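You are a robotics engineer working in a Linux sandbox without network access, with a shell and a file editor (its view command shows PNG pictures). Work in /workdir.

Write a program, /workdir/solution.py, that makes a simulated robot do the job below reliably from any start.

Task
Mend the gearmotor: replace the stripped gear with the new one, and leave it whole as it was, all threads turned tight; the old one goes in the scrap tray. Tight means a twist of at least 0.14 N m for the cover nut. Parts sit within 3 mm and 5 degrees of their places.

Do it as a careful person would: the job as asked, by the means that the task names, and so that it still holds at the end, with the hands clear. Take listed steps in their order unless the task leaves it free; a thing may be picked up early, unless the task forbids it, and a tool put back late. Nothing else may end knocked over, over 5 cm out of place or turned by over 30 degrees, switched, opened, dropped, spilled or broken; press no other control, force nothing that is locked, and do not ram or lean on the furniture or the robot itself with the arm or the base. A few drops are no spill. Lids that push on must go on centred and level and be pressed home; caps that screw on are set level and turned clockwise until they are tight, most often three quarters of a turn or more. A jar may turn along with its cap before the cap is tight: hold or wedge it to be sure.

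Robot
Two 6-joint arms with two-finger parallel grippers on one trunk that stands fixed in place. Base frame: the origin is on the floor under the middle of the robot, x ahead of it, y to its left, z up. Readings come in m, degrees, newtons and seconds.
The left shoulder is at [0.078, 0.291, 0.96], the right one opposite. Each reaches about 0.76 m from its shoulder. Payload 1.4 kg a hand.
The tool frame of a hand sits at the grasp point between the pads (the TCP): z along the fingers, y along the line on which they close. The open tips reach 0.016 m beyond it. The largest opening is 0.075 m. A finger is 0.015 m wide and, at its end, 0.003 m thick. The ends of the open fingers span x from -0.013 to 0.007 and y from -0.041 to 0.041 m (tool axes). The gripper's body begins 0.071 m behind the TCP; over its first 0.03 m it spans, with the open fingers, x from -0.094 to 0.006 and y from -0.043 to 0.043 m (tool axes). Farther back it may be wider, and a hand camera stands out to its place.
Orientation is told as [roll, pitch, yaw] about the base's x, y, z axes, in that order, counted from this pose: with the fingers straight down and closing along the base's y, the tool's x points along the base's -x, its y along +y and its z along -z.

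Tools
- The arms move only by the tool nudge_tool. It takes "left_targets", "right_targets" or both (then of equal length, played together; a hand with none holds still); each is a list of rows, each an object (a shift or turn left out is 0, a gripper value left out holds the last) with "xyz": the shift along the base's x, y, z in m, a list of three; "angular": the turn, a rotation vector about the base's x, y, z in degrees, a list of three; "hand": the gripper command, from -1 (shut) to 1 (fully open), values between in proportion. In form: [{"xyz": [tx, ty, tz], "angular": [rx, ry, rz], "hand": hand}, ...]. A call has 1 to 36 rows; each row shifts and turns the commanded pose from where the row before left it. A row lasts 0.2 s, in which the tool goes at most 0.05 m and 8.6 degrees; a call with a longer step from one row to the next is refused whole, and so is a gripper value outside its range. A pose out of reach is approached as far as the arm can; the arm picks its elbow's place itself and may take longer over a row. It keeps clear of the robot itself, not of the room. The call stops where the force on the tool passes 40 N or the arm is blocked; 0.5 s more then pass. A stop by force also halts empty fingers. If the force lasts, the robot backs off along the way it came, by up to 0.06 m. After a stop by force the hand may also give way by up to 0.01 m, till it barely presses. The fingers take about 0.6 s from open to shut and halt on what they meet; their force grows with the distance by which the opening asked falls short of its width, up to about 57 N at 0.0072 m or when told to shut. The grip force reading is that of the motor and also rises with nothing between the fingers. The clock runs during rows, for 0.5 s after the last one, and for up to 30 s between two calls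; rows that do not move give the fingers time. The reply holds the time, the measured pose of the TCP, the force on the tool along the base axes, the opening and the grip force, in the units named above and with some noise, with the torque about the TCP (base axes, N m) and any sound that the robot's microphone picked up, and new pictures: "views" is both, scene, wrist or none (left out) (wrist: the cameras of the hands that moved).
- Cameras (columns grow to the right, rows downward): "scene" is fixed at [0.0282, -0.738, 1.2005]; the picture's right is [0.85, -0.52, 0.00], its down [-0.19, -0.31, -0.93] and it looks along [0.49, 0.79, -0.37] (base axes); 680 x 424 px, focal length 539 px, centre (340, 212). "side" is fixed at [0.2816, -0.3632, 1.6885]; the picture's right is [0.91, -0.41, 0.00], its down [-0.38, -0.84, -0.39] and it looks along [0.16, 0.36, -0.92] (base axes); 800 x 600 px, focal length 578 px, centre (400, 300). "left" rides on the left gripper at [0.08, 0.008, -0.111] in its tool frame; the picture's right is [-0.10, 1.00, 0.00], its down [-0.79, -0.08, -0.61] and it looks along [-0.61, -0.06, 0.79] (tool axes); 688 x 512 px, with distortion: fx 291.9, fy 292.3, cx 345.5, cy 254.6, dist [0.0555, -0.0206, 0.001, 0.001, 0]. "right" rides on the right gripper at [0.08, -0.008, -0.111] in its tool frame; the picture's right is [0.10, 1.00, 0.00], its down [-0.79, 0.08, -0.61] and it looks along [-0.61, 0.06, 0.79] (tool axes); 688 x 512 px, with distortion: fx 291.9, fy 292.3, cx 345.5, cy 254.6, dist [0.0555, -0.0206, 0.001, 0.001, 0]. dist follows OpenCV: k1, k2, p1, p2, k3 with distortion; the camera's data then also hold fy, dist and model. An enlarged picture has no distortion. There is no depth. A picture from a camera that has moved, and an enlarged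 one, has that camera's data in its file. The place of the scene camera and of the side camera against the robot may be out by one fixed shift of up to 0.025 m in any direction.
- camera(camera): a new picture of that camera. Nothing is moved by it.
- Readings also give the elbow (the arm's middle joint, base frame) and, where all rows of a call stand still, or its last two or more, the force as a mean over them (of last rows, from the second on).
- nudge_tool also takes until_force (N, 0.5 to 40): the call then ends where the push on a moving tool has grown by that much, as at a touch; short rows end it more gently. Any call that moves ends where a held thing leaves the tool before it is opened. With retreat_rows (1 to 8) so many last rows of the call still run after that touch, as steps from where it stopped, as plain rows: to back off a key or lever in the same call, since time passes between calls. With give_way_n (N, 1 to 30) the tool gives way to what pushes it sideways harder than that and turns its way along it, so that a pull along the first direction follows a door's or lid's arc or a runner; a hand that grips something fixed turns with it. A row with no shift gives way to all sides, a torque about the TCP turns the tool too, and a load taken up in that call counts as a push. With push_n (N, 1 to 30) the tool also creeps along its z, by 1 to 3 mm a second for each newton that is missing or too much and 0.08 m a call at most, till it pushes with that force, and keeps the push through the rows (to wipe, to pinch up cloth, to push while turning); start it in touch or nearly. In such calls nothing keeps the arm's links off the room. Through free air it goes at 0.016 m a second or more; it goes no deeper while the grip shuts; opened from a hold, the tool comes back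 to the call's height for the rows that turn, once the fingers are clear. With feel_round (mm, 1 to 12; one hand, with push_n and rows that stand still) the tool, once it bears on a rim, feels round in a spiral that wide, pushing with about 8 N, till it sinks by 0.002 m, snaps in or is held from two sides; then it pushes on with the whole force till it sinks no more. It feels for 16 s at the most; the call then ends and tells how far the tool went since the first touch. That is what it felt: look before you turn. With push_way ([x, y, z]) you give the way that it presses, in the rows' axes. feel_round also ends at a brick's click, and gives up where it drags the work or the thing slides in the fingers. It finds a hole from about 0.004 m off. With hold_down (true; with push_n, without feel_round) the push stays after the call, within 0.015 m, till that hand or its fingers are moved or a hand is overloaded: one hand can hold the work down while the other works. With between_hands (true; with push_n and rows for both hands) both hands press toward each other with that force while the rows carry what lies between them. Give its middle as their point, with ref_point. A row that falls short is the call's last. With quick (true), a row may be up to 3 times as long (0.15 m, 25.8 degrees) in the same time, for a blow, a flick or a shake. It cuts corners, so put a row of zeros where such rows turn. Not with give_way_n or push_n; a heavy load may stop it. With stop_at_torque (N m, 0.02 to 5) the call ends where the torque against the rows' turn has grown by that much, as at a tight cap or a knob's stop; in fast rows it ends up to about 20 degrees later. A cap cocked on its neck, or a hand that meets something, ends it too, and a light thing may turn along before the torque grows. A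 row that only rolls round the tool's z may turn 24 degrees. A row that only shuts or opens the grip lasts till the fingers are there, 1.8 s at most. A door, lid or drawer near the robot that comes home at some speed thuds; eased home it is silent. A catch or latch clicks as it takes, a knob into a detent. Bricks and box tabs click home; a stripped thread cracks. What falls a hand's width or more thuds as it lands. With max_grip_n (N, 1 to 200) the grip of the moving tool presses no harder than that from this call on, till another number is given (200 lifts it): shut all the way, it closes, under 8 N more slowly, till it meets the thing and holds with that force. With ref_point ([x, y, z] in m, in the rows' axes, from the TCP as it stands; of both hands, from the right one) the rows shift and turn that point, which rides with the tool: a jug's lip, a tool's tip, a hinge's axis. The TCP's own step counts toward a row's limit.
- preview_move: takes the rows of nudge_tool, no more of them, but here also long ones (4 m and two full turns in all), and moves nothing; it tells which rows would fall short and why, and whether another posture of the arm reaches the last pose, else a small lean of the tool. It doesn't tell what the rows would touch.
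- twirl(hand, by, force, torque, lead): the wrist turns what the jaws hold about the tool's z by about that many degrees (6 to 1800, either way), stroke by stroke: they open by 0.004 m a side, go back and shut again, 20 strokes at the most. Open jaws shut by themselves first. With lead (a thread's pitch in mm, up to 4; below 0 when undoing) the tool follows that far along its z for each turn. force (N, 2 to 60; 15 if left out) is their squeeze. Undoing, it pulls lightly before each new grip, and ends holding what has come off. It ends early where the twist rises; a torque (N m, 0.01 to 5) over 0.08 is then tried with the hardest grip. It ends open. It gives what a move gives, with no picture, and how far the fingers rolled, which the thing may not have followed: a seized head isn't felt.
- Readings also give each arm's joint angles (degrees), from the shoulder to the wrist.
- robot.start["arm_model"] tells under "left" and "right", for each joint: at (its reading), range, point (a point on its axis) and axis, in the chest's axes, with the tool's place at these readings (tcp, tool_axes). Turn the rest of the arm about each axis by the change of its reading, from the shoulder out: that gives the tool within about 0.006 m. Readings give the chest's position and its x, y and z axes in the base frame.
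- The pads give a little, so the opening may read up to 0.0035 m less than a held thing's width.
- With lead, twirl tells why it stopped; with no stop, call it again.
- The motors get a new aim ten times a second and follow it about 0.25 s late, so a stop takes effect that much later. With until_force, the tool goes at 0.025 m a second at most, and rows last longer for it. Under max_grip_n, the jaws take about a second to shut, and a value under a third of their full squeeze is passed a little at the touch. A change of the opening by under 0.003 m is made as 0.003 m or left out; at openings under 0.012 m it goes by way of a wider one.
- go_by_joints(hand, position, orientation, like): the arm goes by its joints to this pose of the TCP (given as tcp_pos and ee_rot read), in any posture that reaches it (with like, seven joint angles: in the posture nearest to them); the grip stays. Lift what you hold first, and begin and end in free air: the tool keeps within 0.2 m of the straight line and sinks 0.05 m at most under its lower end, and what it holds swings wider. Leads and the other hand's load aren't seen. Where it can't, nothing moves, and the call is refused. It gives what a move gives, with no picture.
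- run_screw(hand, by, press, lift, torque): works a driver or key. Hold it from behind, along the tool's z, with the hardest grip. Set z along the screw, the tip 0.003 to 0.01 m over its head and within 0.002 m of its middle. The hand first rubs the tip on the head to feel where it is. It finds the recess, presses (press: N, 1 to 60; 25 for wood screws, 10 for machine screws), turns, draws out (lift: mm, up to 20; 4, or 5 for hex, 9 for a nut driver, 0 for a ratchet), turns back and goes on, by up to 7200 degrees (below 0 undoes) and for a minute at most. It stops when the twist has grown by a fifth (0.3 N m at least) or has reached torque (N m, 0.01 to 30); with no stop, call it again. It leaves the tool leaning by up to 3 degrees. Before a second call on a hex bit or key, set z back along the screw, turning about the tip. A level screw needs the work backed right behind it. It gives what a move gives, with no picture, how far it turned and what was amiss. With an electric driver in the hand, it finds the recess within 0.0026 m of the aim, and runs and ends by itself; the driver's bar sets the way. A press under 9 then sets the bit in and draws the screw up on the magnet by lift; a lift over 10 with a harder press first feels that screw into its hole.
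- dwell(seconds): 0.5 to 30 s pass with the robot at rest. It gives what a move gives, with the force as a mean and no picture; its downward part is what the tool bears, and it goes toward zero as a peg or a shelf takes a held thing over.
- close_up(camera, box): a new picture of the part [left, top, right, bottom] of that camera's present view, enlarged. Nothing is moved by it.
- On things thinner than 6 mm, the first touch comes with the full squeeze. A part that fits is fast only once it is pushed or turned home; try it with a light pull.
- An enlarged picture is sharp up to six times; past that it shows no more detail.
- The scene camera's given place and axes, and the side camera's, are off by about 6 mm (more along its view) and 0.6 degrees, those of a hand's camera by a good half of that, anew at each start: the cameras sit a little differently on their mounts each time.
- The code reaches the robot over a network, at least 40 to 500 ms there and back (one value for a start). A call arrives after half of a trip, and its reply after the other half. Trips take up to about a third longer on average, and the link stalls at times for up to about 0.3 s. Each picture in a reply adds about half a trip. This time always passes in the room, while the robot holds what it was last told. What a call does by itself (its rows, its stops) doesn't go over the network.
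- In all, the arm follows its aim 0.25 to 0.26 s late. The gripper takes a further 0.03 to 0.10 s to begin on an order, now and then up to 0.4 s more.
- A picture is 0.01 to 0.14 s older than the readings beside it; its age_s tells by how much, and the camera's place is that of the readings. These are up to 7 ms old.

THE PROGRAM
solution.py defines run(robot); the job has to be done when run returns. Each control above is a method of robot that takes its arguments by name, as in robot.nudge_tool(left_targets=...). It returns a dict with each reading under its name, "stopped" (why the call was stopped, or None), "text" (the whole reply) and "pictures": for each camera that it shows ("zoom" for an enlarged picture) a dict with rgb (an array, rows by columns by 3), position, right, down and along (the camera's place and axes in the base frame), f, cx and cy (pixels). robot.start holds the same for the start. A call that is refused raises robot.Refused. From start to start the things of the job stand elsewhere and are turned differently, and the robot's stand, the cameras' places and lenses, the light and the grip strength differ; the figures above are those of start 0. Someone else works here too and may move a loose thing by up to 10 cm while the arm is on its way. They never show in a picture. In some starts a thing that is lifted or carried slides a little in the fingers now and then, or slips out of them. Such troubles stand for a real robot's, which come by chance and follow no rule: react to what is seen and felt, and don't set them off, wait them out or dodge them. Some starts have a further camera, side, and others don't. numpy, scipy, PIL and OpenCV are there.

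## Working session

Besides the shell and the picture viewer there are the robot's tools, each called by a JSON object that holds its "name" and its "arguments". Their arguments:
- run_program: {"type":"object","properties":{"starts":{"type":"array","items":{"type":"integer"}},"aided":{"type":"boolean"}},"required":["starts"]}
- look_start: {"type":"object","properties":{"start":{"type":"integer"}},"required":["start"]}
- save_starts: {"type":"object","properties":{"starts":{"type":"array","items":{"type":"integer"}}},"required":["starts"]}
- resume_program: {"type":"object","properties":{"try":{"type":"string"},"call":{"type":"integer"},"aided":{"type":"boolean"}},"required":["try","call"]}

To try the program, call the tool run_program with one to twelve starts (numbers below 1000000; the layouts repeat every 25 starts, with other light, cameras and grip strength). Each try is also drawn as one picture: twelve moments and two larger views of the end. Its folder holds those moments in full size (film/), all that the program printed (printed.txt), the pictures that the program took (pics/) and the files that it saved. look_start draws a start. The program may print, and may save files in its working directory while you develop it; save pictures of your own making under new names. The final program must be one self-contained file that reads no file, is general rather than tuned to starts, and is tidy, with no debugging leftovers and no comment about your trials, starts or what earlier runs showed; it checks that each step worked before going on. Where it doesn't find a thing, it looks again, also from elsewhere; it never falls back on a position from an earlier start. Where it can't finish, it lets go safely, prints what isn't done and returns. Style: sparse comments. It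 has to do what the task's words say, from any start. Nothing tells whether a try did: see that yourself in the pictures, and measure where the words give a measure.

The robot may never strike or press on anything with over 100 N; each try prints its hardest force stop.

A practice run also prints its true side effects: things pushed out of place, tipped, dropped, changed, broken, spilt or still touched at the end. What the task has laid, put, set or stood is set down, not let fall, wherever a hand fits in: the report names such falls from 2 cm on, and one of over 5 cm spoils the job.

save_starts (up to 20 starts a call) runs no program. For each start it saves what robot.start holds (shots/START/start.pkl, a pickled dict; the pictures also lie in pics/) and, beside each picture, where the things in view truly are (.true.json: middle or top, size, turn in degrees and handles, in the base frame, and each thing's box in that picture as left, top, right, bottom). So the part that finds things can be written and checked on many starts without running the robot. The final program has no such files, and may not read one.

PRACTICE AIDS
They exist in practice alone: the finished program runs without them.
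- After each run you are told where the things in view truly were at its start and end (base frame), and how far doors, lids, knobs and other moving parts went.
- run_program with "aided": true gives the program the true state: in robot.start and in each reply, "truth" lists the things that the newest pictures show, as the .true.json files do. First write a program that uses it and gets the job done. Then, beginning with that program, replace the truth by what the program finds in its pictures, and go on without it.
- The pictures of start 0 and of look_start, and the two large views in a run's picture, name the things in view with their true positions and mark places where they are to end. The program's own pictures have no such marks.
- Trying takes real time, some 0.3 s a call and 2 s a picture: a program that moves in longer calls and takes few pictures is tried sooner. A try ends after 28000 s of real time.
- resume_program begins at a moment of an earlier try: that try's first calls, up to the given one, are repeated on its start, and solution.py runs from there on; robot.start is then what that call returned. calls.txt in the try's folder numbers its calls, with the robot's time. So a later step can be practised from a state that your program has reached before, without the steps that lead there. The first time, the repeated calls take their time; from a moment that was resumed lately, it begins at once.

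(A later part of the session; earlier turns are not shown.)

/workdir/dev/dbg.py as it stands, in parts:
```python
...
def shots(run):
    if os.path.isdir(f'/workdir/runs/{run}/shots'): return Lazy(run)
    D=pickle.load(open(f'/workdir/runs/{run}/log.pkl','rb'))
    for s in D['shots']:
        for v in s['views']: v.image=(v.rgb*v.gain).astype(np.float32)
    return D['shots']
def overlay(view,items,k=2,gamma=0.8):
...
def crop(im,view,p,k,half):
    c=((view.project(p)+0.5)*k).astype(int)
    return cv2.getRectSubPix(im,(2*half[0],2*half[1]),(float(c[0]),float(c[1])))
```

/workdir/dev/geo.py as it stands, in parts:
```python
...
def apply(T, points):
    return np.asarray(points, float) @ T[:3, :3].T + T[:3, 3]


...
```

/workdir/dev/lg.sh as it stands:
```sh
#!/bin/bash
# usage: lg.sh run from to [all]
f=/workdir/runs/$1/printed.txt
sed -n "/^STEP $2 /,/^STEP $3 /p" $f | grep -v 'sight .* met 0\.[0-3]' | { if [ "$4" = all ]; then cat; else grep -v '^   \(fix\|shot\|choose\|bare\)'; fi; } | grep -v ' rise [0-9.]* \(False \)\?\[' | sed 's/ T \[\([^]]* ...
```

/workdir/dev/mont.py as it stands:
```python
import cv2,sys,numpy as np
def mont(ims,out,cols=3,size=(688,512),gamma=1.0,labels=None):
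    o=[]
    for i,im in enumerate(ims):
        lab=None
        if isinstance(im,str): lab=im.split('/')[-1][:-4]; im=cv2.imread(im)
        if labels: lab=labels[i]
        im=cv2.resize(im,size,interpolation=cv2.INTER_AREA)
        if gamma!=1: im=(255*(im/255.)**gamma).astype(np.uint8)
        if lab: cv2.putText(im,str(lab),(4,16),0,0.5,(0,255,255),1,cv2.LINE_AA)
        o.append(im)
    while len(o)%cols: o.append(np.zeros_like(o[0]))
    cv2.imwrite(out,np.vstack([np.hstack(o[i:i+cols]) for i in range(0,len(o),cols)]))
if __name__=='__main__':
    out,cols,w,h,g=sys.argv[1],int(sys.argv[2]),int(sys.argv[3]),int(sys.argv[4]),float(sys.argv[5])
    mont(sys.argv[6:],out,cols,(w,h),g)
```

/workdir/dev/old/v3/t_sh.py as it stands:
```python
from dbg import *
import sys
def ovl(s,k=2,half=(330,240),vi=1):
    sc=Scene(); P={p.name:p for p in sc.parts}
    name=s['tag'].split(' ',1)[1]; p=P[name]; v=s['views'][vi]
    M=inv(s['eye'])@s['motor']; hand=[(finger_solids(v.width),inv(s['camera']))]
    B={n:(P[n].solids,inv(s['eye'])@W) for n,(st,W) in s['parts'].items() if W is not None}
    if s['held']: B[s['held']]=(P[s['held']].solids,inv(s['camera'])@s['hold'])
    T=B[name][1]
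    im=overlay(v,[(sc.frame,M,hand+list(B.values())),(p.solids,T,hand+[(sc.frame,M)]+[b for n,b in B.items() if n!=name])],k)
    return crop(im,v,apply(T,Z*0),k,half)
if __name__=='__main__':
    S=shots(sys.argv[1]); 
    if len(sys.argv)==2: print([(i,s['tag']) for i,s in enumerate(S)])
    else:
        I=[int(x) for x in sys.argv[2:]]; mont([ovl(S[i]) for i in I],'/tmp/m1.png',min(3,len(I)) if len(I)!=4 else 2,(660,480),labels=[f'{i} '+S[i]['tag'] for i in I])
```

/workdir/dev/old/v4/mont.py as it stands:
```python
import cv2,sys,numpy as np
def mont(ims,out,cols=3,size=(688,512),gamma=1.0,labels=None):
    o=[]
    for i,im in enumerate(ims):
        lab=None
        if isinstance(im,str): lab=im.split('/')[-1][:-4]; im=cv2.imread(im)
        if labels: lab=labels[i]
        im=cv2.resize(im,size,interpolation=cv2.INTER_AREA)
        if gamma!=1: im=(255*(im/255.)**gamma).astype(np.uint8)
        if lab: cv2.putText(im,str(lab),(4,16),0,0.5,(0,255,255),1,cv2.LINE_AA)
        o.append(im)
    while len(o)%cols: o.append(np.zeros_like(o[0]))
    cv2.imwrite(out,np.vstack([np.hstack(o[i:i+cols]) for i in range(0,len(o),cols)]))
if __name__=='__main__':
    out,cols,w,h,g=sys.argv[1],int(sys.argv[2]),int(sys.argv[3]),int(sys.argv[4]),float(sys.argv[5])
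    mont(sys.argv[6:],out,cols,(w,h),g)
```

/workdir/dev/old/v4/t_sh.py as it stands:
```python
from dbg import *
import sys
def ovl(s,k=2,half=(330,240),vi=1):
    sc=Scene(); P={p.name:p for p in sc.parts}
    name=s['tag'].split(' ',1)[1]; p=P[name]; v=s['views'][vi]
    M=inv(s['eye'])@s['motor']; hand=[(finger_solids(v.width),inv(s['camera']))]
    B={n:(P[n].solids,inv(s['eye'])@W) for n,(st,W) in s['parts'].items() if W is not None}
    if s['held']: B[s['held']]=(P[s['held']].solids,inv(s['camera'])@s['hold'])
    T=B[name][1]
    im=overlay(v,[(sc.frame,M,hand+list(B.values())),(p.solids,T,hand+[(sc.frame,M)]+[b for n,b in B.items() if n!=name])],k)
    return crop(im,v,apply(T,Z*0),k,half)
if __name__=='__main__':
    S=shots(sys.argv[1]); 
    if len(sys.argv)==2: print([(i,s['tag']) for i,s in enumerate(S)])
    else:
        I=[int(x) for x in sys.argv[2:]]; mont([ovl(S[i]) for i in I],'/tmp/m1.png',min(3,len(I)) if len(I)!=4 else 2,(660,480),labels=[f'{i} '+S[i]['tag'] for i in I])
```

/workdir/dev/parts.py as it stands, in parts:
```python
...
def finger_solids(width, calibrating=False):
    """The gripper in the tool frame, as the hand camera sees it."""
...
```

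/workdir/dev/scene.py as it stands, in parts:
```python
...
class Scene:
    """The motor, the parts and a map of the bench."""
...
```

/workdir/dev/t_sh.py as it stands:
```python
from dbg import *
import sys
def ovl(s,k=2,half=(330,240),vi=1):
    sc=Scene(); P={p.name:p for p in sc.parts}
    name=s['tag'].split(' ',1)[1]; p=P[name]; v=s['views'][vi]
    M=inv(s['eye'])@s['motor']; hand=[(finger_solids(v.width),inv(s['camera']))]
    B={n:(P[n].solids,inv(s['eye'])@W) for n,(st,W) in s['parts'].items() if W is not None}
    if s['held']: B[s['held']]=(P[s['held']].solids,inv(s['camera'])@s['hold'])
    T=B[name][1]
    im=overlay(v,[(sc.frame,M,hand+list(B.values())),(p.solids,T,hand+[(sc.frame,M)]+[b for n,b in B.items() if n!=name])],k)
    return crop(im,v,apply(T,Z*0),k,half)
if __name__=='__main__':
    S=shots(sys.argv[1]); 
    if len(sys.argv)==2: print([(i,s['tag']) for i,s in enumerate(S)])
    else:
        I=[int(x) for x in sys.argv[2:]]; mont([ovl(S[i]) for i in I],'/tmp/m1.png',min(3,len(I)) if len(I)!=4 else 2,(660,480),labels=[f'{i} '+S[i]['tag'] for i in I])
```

```bash
cd /workdir; for s in 1 2 3 4 5 6 7 8 9 10 14 16; do awk -v s=$s '/ rise /{p=$0} / turned /{p=$0} /pulled/{match(p,/\[[^]]*\]/); a=substr(p,RSTART+1,RLENGTH-2); split(a,u," "); match($0,/\[[^]]*\]/); b=substr($0,RSTART+1,RLENGTH-2); split(b,v," "); match($0,/F \[[^]]*\]/); f=substr($0,RSTART+3,RLENGTH-4); split(f,w," "); printf "%s:%s/%.1f/%s  ", (p~/turned/?"S":"U"), $6, v[3]-u[3], w[3]} END{print ""}' runs/030_start$s/printed.txt | cut -c1-330; done
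```

```text
U:15.1/0.6/-9.8  U:14.8/1.2/-6.  U:1.0/14.4/-0.4  U:14.8/1.0/-8.  U:2.9/13.6/-1.5  S:15.1/1.3/-10.9  S:13.2/1.6/-8.2  
U:14.6/1.2/-13.2  U:14.0/1.1/-11.1  U:-0.7/16.1/-0.5  U:15.1/0.7/-9.5  U:15.8/0.8/-9.3  U:2.6/13.7/-0.3  S:-1.4/16.7/-1.2  S:0.6/13.3/-0.1  S:0.1/13.9/-0.4  S:15.3/1.5/-14.1  S:15.0/1.1/-7.9  
U:13.5/1.1/-11.9  U:1.2/13.3/-0.8  U:13.8/0.5/-4.9  U:12.7/0.2/-5.1  U:12.8/1.2/-3.  U:1.8/11.0/-0.5  S:14.4/1.0/-7.5  S:14.7/0.7/-6.8  
U:16.5/0.1/-10.  U:16.1/0.4/-9.  U:1.0/15.3/0.6  U:15.1/1.6/-6.5  U:1.8/15.6/-0.9  S:2.8/12.9/-0.6  S:2.2/11.4/-0.3  S:15.8/0.5/-10.2  S:15.3/1.5/-8.8  
U:14.1/0.9/-9.6  U:13.9/1.1/-10.6  U:-0.9/13.9/-0.8  U:13.8/0.9/-6.4  U:0.7/13.0/-0.5  S:-0.5/15.3/0.  S:15.1/1.1/-9.  S:-0.4/15.0/-0.6  S:14.8/1.1/-7.9  
U:15.0/0.7/-8.  U:3.0/12.4/-1.  U:15.0/0.3/-7.6  U:14.4/1.3/-4.7  U:4.4/11.7/-0.4  S:14.8/1.2/-9.9  S:15.4/0.1/-6.1  
U:15.8/0.9/-10.4  U:15.2/0.9/-8.7  U:1.7/14.0/-0.6  U:13.9/1.4/-6.1  U:1.5/14.5/-0.5  S:15.3/1.7/-8.9  S:14.3/2.3/-8.9  
U:13.8/0.2/-10.5  U:14.8/0.5/-11.8  U:0.6/14.0/-0.1  U:15.4/0.7/-6.9  U:3.9/10.9/-0.9  S:15.4/0.9/-14.6  S:2.5/12.3/-1.3  S:15.5/0.5/-8.3  
U:16.0/0.2/-10.6  U:16.3/0.7/-11.3  U:2.8/13.5/-0.7  U:15.3/1.5/-10.1  U:16.3/0.3/-6.  U:0.1/16.6/-0.1  S:14.7/1.0/-9.5  S:13.4/1.3/-6.2  
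U:15.3/1.0/-9.1  U:15.1/0.7/-9.3  U:1.0/14.2/-0.9  U:17.5/0.9/-7.8  U:16.6/0.8/-7.7  U:3.7/13.3/-1.3  S:14.1/1.5/-8.  S:14.3/1.4/-8.  
U:16.5/0.4/-8.  U:9.2/7.8/-0.2  U:11.7/0.7/-5.  U:11.1/0.8/-6.6  U:10.3/0.7/-5.1  U:2.8/9.2/-0.3  S:-0.3/18.9/0.3  S:-0.1/19.2/-0.1  S:-0.9/19.8/-0.4  S:0.2/18.1/0.1  S:-1.5/20.7/-1.  S:0.0/20.1/-0.7  S:1.2/18.1/-0.3  S:-1.1/20.7/-0.7  S:0.3/18.3/0.2  S:-0.6/19.2/-1.3  S:0.3/18.5/-0.4  S:0.9/18.9/-0.6  S:0.3/18.3/0.5  S:0.4/17.6
U:11.5/0.8/-2.6  U:12.8/0.7/-4.5  U:1.8/12.1/-1.1  U:14.4/1.3/-11.7  U:14.1/1.0/-10.4  U:-0.0/14.8/-0.3  
```

```bash
cd /workdir; python dev/t_sh.py 030_start16 20 21 22; W=150 bash dev/lg.sh 030_start2 14 15 all | grep -v '^ \(shot\|choose\)' | head -42;  W=150 bash dev/lg.sh 030_start4 14 15 all | grep -v '^ \(shot\|choose\|fix\)' | head -24; grep -B6 -A12 'left the tool' runs/030_start4/printed.txt | cut -c1-170
```

```text
STEP 14 call 430 real 1713
== fasten first nut at 688.4
 fix left True 0.8 maha 2.2 dtool [ 0.49 -1.08 -1.5 ] [-0.13 0.05 -0.2 ] [ 5. 25. 97. 58. 89. -58.]
 sight first nut met 0.75 colour 0.94 d [-1.68 2.01 -0.36 0.66 0.28 0. ]
 fix left True 0.83 maha 4.7 dtool [ 1.8 -0.75 -1.11] [ 0. -0.4 -0.2] [ 5. 35. 106. 38. 90. -58.]
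 sight first nut met 0.83 colour 0.89 d [ 0.23 -0.45 -0.11 -0.43 -0.48 -0. ]
 704.7 l at first nut [-158.46 -1.16 4.81] w 31.3 F [-0.7 0.5 -0.7] T[-0.01 0.02 -0.01] 
 705.9 l gripped [-158.94 -0.92 4.82] w 18.7 F [-1. 0. 0.3] T[ 0.02 0.04 -0.04] 
 fix left True 0.75 maha 9.0 dtool [-0.22 1.36 0.63] [0.23 0.13 0.39] [-11. 30. 89. 60. 90. -3.]
 fix left True 0.76 maha 1.8 dtool [ 0.23 -1.23 1.33] [-0.26 -0.14 -0.17] [ -4. 18. 107. 54. 88. -112.]
 fix left True 0.8 maha 0.8 dtool [ 1.33 -0.91 0.53] [-0.14 -0.28 -0.22] [-18. 17. 109. 52. 89. 108.]
 stroke left 0 -127 103
 fix left True 0.75 maha 1.9 dtool [ 0.84 -0.53 -1.4 ] [-0.02 -0.15 -0.12] [-10. 30. 90. 59. 90. -18.]
 sight first nut met 0.53 colour 0.94 d [ 0.51 -1.03 -1.03 -0.31 -0.38 -0. ]
 729.7 l over stud [-98.15 0.55 110.4 ] w 18.7 F [-0.2 -0.3 -0.1] T[-0.01 -0.02 -0.02] 
 732.3 l pushed 0 [-98.1 1.74 102.92] w 18.4 F [-0.7 0. 0.7] T[ 0.02 -0.04 0.05] 
 734.2 l turned [-95.24 -0.09 103.31] w 18.4 F [ 0.9 -0.8 1.1] T[-0.07 0. 0.01] 
 735.4 l pulled, short by -1.4 [-97.6 -1.18 120.03] w 18.4 F [ 1.7 0.3 -1.2] T[ 0.02 -0.01 -0.02] 
 fix left True 0.75 maha 0.2 dtool [ 0. -0.04 -0.12] [-0.03 0. -0.04] [ -9. 30. 89. 60. 90. -18.]
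 sight first nut met 0.69 colour 0.89 d [ 0.96 -0.03 -1.01 0.38 1.86 -0. ]
 740.6 l over stud [-98.17 -0.63 109.88] w 18.4 F [ 0.8 -0.2 0.7] T[-0.01 0.01 -0.05] 
 743.2 l pushed 0 [-98.11 -1.29 104.6 ] w 18.4 F [ 0.3 -0.5 1.1] T[-0.01 0.04 -0.01] 
 745.2 l turned [-97.55 2.27 104.71] w 18.4 F [ 1.3 -0.9 2.9] T[-0.05 0. -0.01] 
 746.4 l pulled, short by 0.6 [-98.78 -1.82 117.97] w 18.4 F [ 0.6 0.7 -0.1] T[ 0.02 -0.01 0.03] 
 fix left True 0.78 maha 0.1 dtool [-0.07 -0.03 -0.23] [ 0.02 0.03 -0.02] [-10. 28. 93. 57. 90. -19.]
 sight first nut met 0.82 colour 0.89 d [-0.24 0.01 -0.1 -0.36 2.49 -0. ]
 753.2 l over stud [-97.95 -0.88 110.02] w 18.4 F [-2.5 0. -0.5] T[-0.01 0.02 -0.02] 
 760.0 l pushed 2.5 [-97.53 0.01 104.06] w 18.4 F [-2.1 0.3 1.1] T[0.01 0.01 0. ] 
 762.1 l turned [-97.32 2.28 104.52] w 18.4 F [-0.3 -0.1 3.9] T[-0.04 0.01 0.01] 
 763.2 l pulled, short by 0.1 [-99.24 -0.17 118.45] w 18.4 F [-0.3 -1.3 -0.4] T[ 0.01 -0.02 -0.01] 
 fix left True 0.82 maha 1.0 dtool [-0.14 -0.17 -0.2 ] [ 0.01 0.09 -0.11] [-10. 26. 96. 54. 91. -19.]
 sight first nut met 0.82 colour 0.9 d [-0.32 -0.06 0.26 -0.29 0.87 0. ]
 768.5 l over stud [-97.78 -0.7 109.69] w 18.4 F [-2. 0.4 -0.7] T[ 0.01 -0.01 -0.02] 
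 777.7 l pushed 3 [-97.07 2.1 101.92] w 18.4 F [ 1.5 -0.2 1.4] T[ 0.05 0.07 -0.06] 
 779.7 l turned [-94.39 -0.51 101.77] w 18.4 F [ 2.3 -0.8 1.4] T[-0.05 0.19 0.02] 
 780.8 l pulled, short by 15.3 [-95.22 -2.04 103.28] w 18.4 F [ 0.2 -0.6 -14.1] T[0.07 0.02 0.01] 
 follow: ['time: 876.0', 'stopped in row 3 (left hand): the torque grew by the amount asked; the commanded pose is now the measured one'] q [ -4.22 22
 876.0 l rise 0.00 True [-97.98 -0.41 101.94] w 18.4 F [0.5 0.8 0.7] T[-0.06 -0.28 -0.1 ] 
 885.3 l nip 13 idle 0.00 twist 0.14 [-96.49 -1.17 102.76] w 18.7 F [-1. -0.2 1.3] T[ 0.04 -0.02 0.14] 
 886.7 l nip 8 idle 0.00 twist 0.16 [-96.39 -1.04 102.71] w 18.7 F [-0.5 -0.2 0.9] T[0.19 0.05 0.16] 
 888.0 l nip 3 idle 0.00 twist 0.20 [-96.49 -0.98 102.68] w 18.7 F [-1. -0.7 0.6] T[0.16 0.1 0.2 ] 
 889.4 l nip -2 idle 0.00 twist 0.19 [-96.57 -0.37 102.82] w 18.7 F [-1. -2.1 0.1] T[-0.02 -0.01 0.19] 
STEP 14 call 450 real 2047
== fasten first nut at 891.0
 sight first nut met 0.88 colour 0.94 d [-0.14 0.84 0.81 0.27 0.05 0. ]
 sight first nut met 0.86 colour 0.89 d [-0.51 0.66 1.21 0.26 -0.04 -0. ]
 908.4 l at first nut [-178.89 -8.65 6.77] w 31.3 F [-3.3 0.7 -0.1] T[ 0. -0.05 -0.02] 
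 910.0 l gripped [-178.55 -9.11 7.03] w 18.6 F [-0.8 -0.3 0.5] T[ 0.01 -0.05 -0.04] 
 stroke left 0 -132 98
 sight first nut met 0.62 colour 0.93 d [-0.08 -0.33 -0.4 -0.34 0.12 -0. ]
 938.0 l over stud [-97.51 -0.34 109.62] w 18.6 F [1.2 0.5 0.2] T[-0.03 0. 0.01] 
 941.0 l pushed 0 [-96.78 -1.01 104.27] w 18.6 F [-1.4 0.4 1.7] T[0. 0.02 0. ] 
 943.4 l turned [-94.99 -0.43 102.86] w 18.4 F [ 0. -0.7 2.5] T[-0.07 0.02 0.05] 
 944.9 l pulled, short by 2.8 [-97.37 -1.65 115.77] w 18.4 F [-0.1 0.4 -0.6] T[-0.01 -0.01 -0.01] 
 sight first nut met 0.85 colour 0.88 d [ 0.73 0.1 -0.14 0.32 3.39 -0. ]
 954.2 l over stud [-97.9 -0.73 109.68] w 18.4 F [-1.6 0.3 -1. ] T[ 0.04 -0.03 -0.02] 
 957.1 l pushed 0 [-97.6 -0.64 104.41] w 18.4 F [0.5 0.9 0.8] T[ 0.02 -0.02 -0.01] 
 959.5 l turned [-96.58 3.39 105.05] w 18.4 F [1.5 0.1 2.4] T[-0.02 -0.03 -0.01] 
 961.0 l pulled, short by 2.2 [-98.15 0.27 116.44] w 18.4 F [ 0.3 0.4 -0.3] T[-0.06 0. 0.02] 
 sight first nut met 0.81 colour 0.88 d [-0.4 -0. 0.19 0.11 1.22 0. ]
 968.5 l over stud [-97.46 0.07 108.94] w 18.4 F [-1.7 1. -0.3] T[ 0.02 -0.01 0.02] 
 975.6 l pushed 2.5 [-97.95 2.37 102.05] w 18.2 F [-1.6 0.4 0.9] T[ 0.1 -0.14 0.04] 
 977.9 l turned [-93.98 -0.55 102.35] w 18.2 F [ 2.7 -1.5 2. ] T[0.03 0.18 0.05] 
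 979.5 l pulled, short by 15.8 [-95.87 -1.17 102.86] w 18.2 F [ -2.2 0.7 -10.2] T[ 0.05 -0.02 0.05] 
 follow: ['time: 1070.5', 'stopped in row 19 (left hand): the torque grew by the amount asked; the commanded pose is now the measured one'] q [-22.28 
 1070.5 l rise 0.51 True [-96.15 -1.51 101.5 ] w 18.5 F [-0.6 0.5 0.5] T[ 0.16 0.29 -0.03] 
   sight gold gear met 0.87 colour 0.96 d [-1.94 -0.1   0.76  0.08  0.76 -0.  ]
   fix left True  0.65 maha 5.4 dtool [ 0.32 -1.87  0.41] [-0.15 -0.2  -0.49] [-47.  39.  99.  38.  98. -43.]
   shot 38 over gold gear
   sight gold gear met 0.87 colour 0.92 d [ 1.49 -0.89  1.17 -0.2   0.04  0.  ]
  760.6 l at gold gear [  73.21 -150.41    8.7 ] w 23.4 F [-2.2  1.5  0.9] T [-0.01 -0.01 -0.01] 
  762.1 l gripped [  73.53 -150.01    8.92] w 12.0 F [-0.6  0.   0.5] T [-0.01  0.01 -0.02] 
   follow: ['time: 764.5', "left joints allow a turn about the tool's z of: [170.0, -70.0]", 'stopped in row 8 (left hand): the held thing left the tool; the commanded po
Trouble: stopped in row 8 (left hand): the held thing left the tool; the commanded pose is now the measured one.
   fix left True  0.89 maha 4.1 dtool [0.39 2.12 0.34] [0.28 0.05 0.53] [-49.  39.  62.  74.  91.   0.]
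   shot 39 search new gear
   sight gold gear met 0.81 colour 0.99 d [ 1.2  -0.71  2.47  0.32  0.98 -0.  ]
   found gold gear [  69.35 -152.74    2.47] tilt 1.0
   choose gold gear l0:1.46 l10:1.74 l20:1.65 l30:1.59 l40:1.54 r20:1.68 r30:1.63 r40:1.55
   choose gold gear l0:1.46 l10:1.74 l20:1.65 l30:1.59 l40:1.54 r20:1.68 r30:1.63 r40:1.55
   fix left True  0.75 maha 3.0 dtool [ 0.55 -0.52 -1.51] [-0.08 -0.   -0.16] [-48.  28.  92.  53.  94. -13.]
   shot 40 over gold gear
   sight gold gear met 0.86 colour 0.96 d [ 2.39 -0.99  0.93  0.39  0.57  0.  ]
   fix left True  0.79 maha 12.1 dtool [-0.36  0.59 -0.19] [ 0.2  -0.36  0.09] [-48.  39.  99.  36.  94. -14.]
   shot 41 over gold gear
   sight gold gear met 0.89 colour 0.93 d [-1.67  1.01  0.54  0.11 -0.   -0.  ]Traceback (most recent call last):
  File "/workdir/dev/t_sh.py", line 16, in <module>
    I=[int(x) for x in sys.argv[2:]]; mont([ovl(S[i]) for i in I],'/tmp/m1.png',min(3,len(I)) if len(I)!=4 else 2,(660,480),labels=[f'{i} '+S[i]['tag'] for i in I])
                                            ~~~^^^^^^
  File "/workdir/dev/t_sh.py", line 9, in ovl
    T=B[name][1]
      ~^^^^^^
KeyError: 'new gear'
```

View /tmp/m1.png

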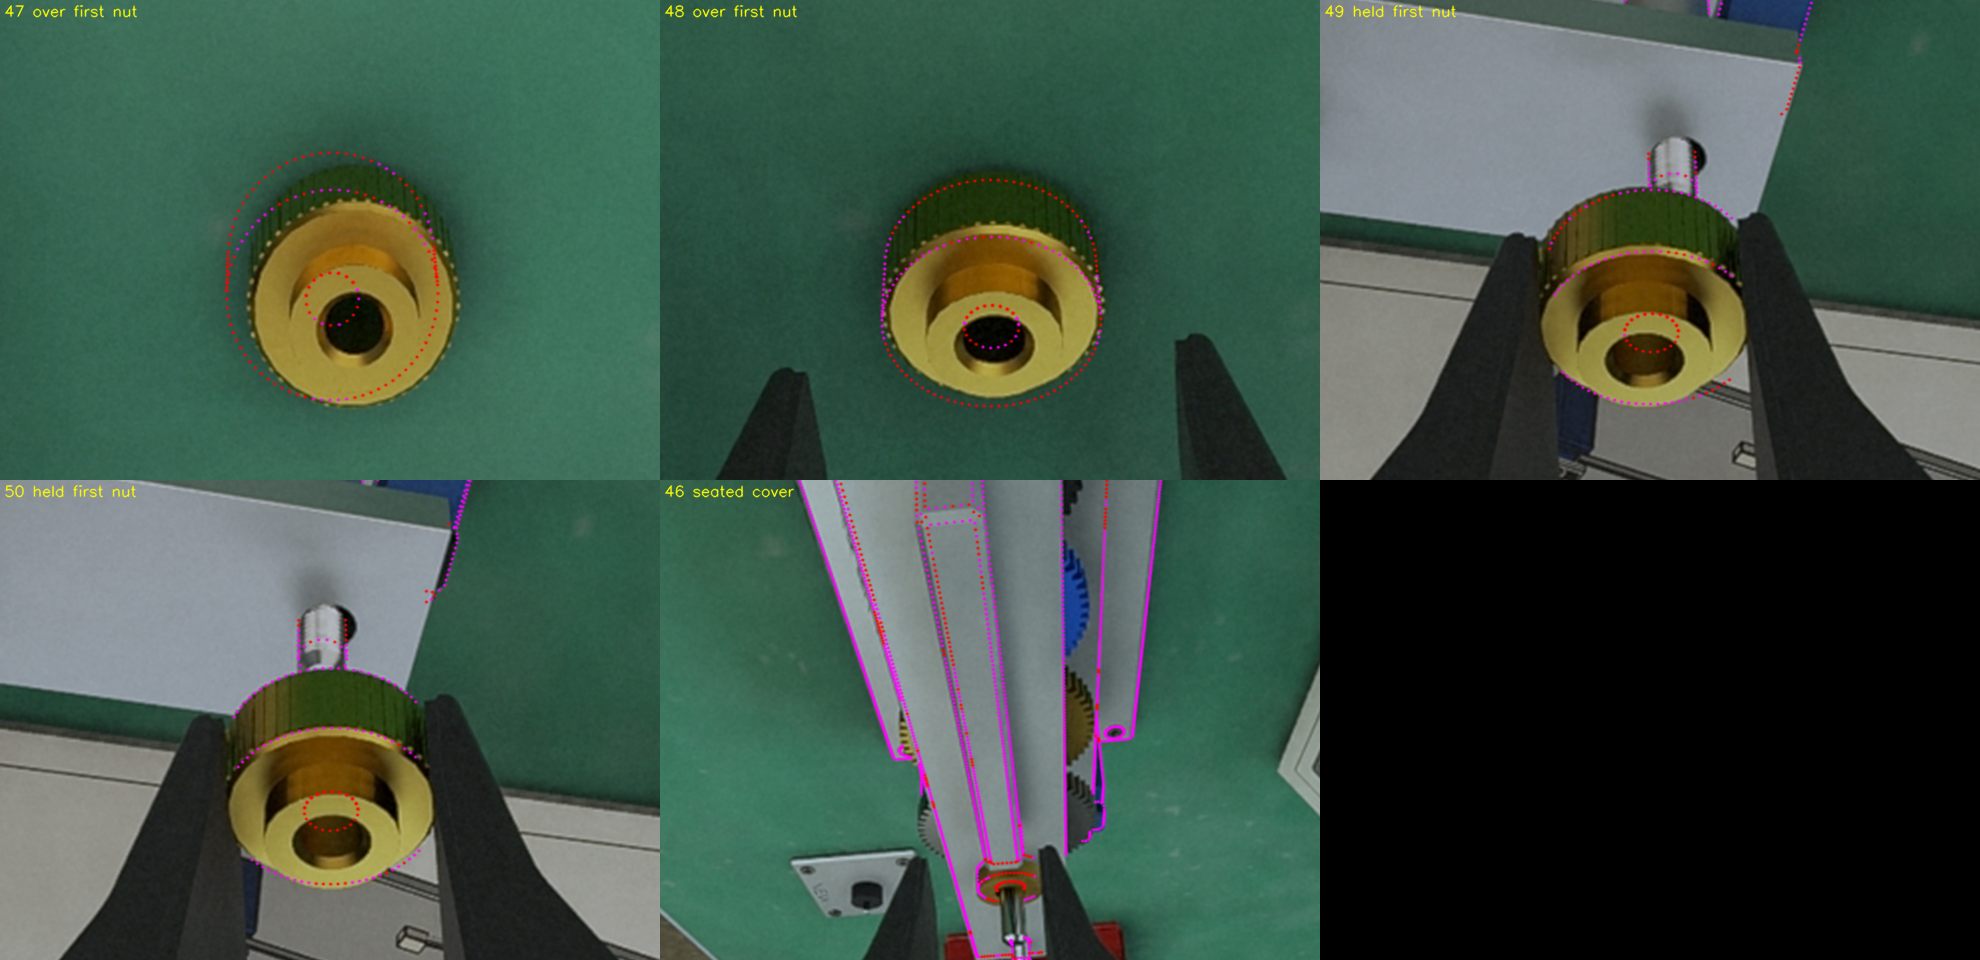

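```bash
cd /workdir; cat > dev/t_sh.py <<'EOT'
from dbg import *
import sys
def ovl(s,k=2,half=(330,240),vi=1):
    sc=Scene(); P={p.name:p for p in sc.parts}
    name=s['tag'].split(' ',1)[1]; p=P[name]; v=s['views'][vi]
    M=inv(s['eye'])@s['motor']; hand=[(finger_solids(v.width),inv(s['camera']))]
    B={n:(P[n].solids,inv(s['eye'])@W) for n,(st,W) in s['parts'].items() if W is not None}
    if s['held']: B[s['held']]=(P[s['held']].solids,inv(s['camera'])@s['hold'])
    if name not in B or s['tag'].startswith(('search','hover')): return overlay(v,[(sc.frame,M,hand+list(B.values()))],1)
    T=B[name][1]
    im=overlay(v,[(sc.frame,M,hand+list(B.values())),(p.solids,T,hand+[(sc.frame,M)]+[b for n,b in B.items() if n!=name])],k)
    return crop(im,v,apply(T,Z*0),k,half)
if __name__=='__main__':
    if len(sys.argv)==2: print([(i,s['tag']) for i,s in enumerate(shots(sys.argv[1]))])
    else:
        L=[]
        for x in sys.argv[1:]:
            if '_' in x: S=shots(x); r=x
            else: L.append((f'{r[-7:]} {x} ',S[int(x)]))
        mont([ovl(s) for _,s in L],'/tmp/m1.png',min(3,len(L)) if len(L)!=4 else 2,(600,436),labels=[l+s['tag'] for l,s in L])
EOT
grep -h 'shot.*held first' runs/030_start{2,4}/printed.txt | tr '\n' ' '; a=$(grep -h 'shot.*held first' runs/030_start2/printed.txt | awk '{print $2}' | head -3); b=$(grep -h 'shot.*held first' runs/030_start4/printed.txt | awk '{print $2}' | head -3); python dev/t_sh.py 030_start16 20 21 22 030_start2 $a 030_start4 $b
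```

```text
   shot 51 held first nut    shot 52 held first nut    shot 53 held first nut    shot 54 held first nut    shot 54 held first nut    shot 55 held first nut    shot 56 held first nut 
```

View /tmp/m1.png

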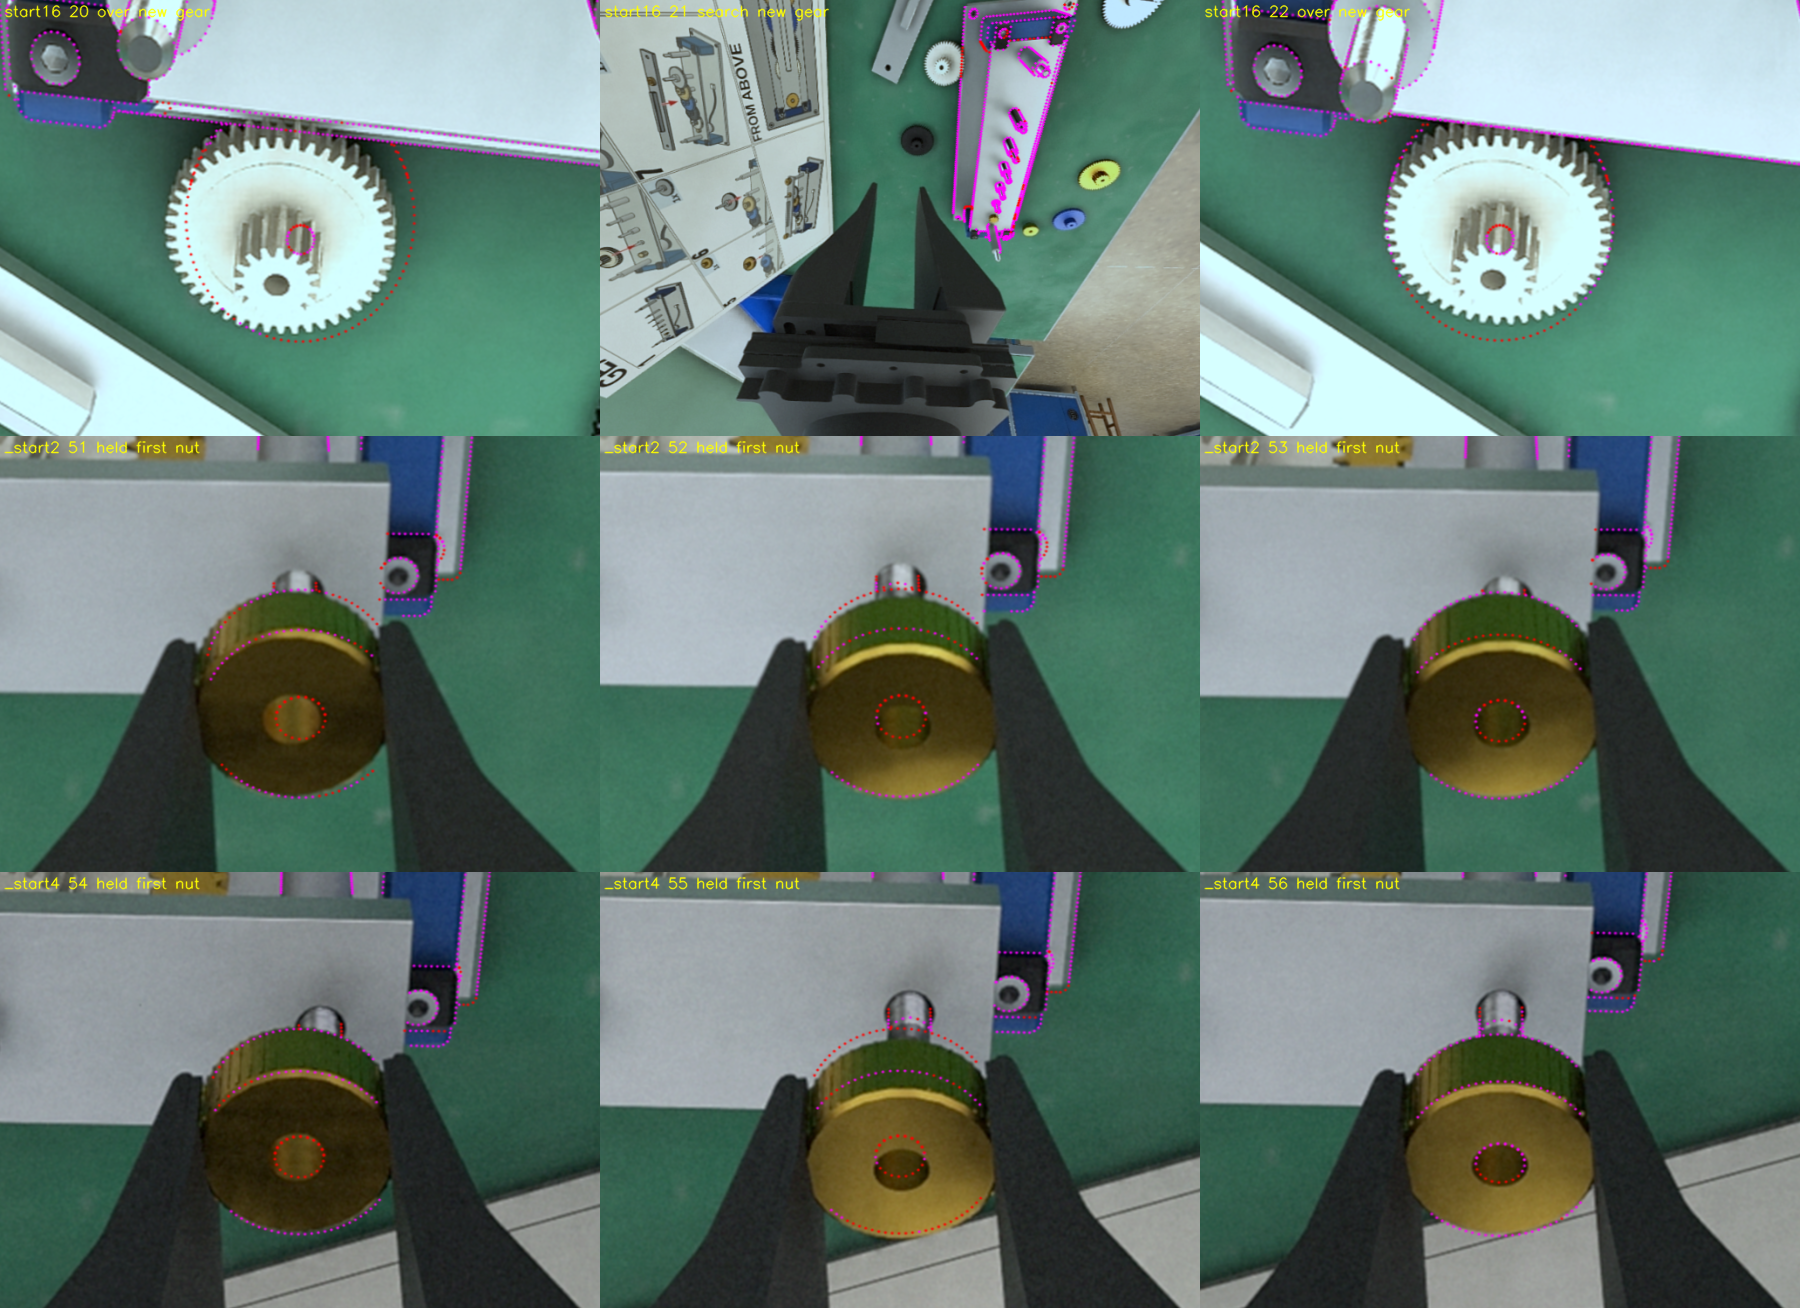

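```bash
cd /workdir; args=""; for s in 5 6 7 8 10; do echo "== $s"; grep -B5 -A1 'has shifted' runs/030_start$s/printed.txt | grep -v '^   fix' | cut -c1-150; n=$(grep -B5 'has shifted' runs/030_start$s/printed.txt | grep 'shot' | awk '{print $2}' | tail -1); args="$args 030_start$s $n"; done; grep -B3 -A12 'blue gear is not\|not reach the floor' runs/030_start5/printed.txt | grep -v '^   \(fix\|choose\)' | cut -c1-150; n=$(grep -B4 'blue gear is not' runs/030_start5/printed.txt | grep shot | awk '{print $2}' | tail -1); python dev/t_sh.py $args 030_start5 $n
```

```text
== 5
  603.2 r gripped [72.66 94.74  8.83] w 10.8 F [1.7 0.4 0. ] T [0.05 0.03 0.03] 
   shot 23 held new gear
   sight new gear met 0.78 colour 0.29 d [ 0.51 -0.15 -0.21  0.02  0.92  0.  ]
   sight new gear met 0.8 colour 0.29 d [ 0.27 -0.08 -0.28  0.41  2.36 -0.  ]
Trouble: the new gear has shifted in the fingers.
== 6
  628.5 l gripped [-75.6  100.54   9.29] w 10.2 F [-1.6 -0.1 -1.1] T [-0.02 -0.03  0.04] 
   shot 25 held new gear
   sight new gear met 0.58 colour 0.33 d [-0.15  0.07 -0.59 -0.17  1.08  0.  ]
   sight new gear met 0.59 colour 0.33 d [-0.47  0.06 -0.7  -0.24  2.63  0.  ]
Trouble: the new gear has shifted in the fingers.
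== 7
  496.8 r gripped [ 287.19 -166.92    9.44] w 10.3 F [-0.3 -0.1 -0.1] T [-0.02 -0.01  0.01] 
   shot 19 held new gear
   sight new gear met 0.41 colour 0.69 d [-0.03 -1.3  -0.96 -0.05  0.34 -0.  ]
   sight new gear met 0.4 colour 0.69 d [ 0.06 -1.33 -1.04 -0.14  0.63 -0.  ]
Trouble: the new gear has shifted in the fingers.
== 8
  479.1 l gripped [322.11 -54.07   9.66] w 10.8 F [-0.9  0.8 -0.4] T [-0.01 -0.03 -0.01] 
   shot 22 held new gear
   sight new gear met 0.77 colour 0.36 d [ 0.44  0.75  0.12 -0.12  0.58  0.  ]
   sight new gear met 0.82 colour 0.36 d [ 0.01  0.79  0.14 -0.17  2.35  0.  ]
Trouble: the new gear has shifted in the fingers.
== 10
  561.7 l gripped [-83.58 -64.06   9.11] w 11.2 F [-0.1 -0.7 -0.1] T [ 0.03 -0.05 -0.02] 
   shot 22 held new gear
   sight new gear met 0.69 colour 0.19 d [-0.39  0.28  0.58  0.22 -0.05  0.  ]
   sight new gear met 0.67 colour 0.19 d [-0.61  0.3   0.7   0.28 -0.02  0.  ]
Trouble: the new gear has shifted in the fingers.
   tray 0.85 [ 4.45  1.24  0.51 -0.63  0.88 -0.34]
   found scrap tray [322.11 -21.27   0.51] tilt 1.1
  538.1 r down 5 [322.94 -13.9    7.87] w 10.6 F [-1.5 -0.3  4.2] T [ 0.01  0.06 -0.02] 
Trouble: the stripped gear did not reach the floor of the tray.
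   shot 16 search new gear
   sight stripped gear met 0.72 colour 0.94 d [-0.31 -1.67  1.3  -1.14 -2.16  0.  ]
   found stripped gear [323.3  -6.6   1.3] tilt 2.4
   shot 17 over stripped gear
   sight stripped gear met 0.66 colour 0.9 d [-1.24 -1.46  3.66  0.12 -0.07  0.  ]
   shot 18 over stripped gear
   sight stripped gear met 0.77 colour 0.98 d [ 2.6   1.76 -1.32  0.87  0.86 -0.  ]
--
   shot 34 over blue gear
   sight blue gear met 0.0 colour 0.0 d [ 5.63  1.64  0.49 -0.1   0.13  0.  ]
Trouble: the blue gear is not where it was.
   shot 35 search new gear
   sight blue gear met 0.69 colour 0.97 d [-2.64 -1.13  1.68 -0.    0.31  0.  ]
   found blue gear [   2.66 -165.55    1.68] tilt 0.3
   shot 36 over blue gear
   sight blue gear met 0.79 colour 0.99 d [-1.66 -1.56  1.34 -0.02  0.92 -0.  ]
   shot 37 over blue gear
   sight blue gear met 0.85 colour 0.99 d [-1.91  2.42  1.29  0.05  0.36  0.  ]
```

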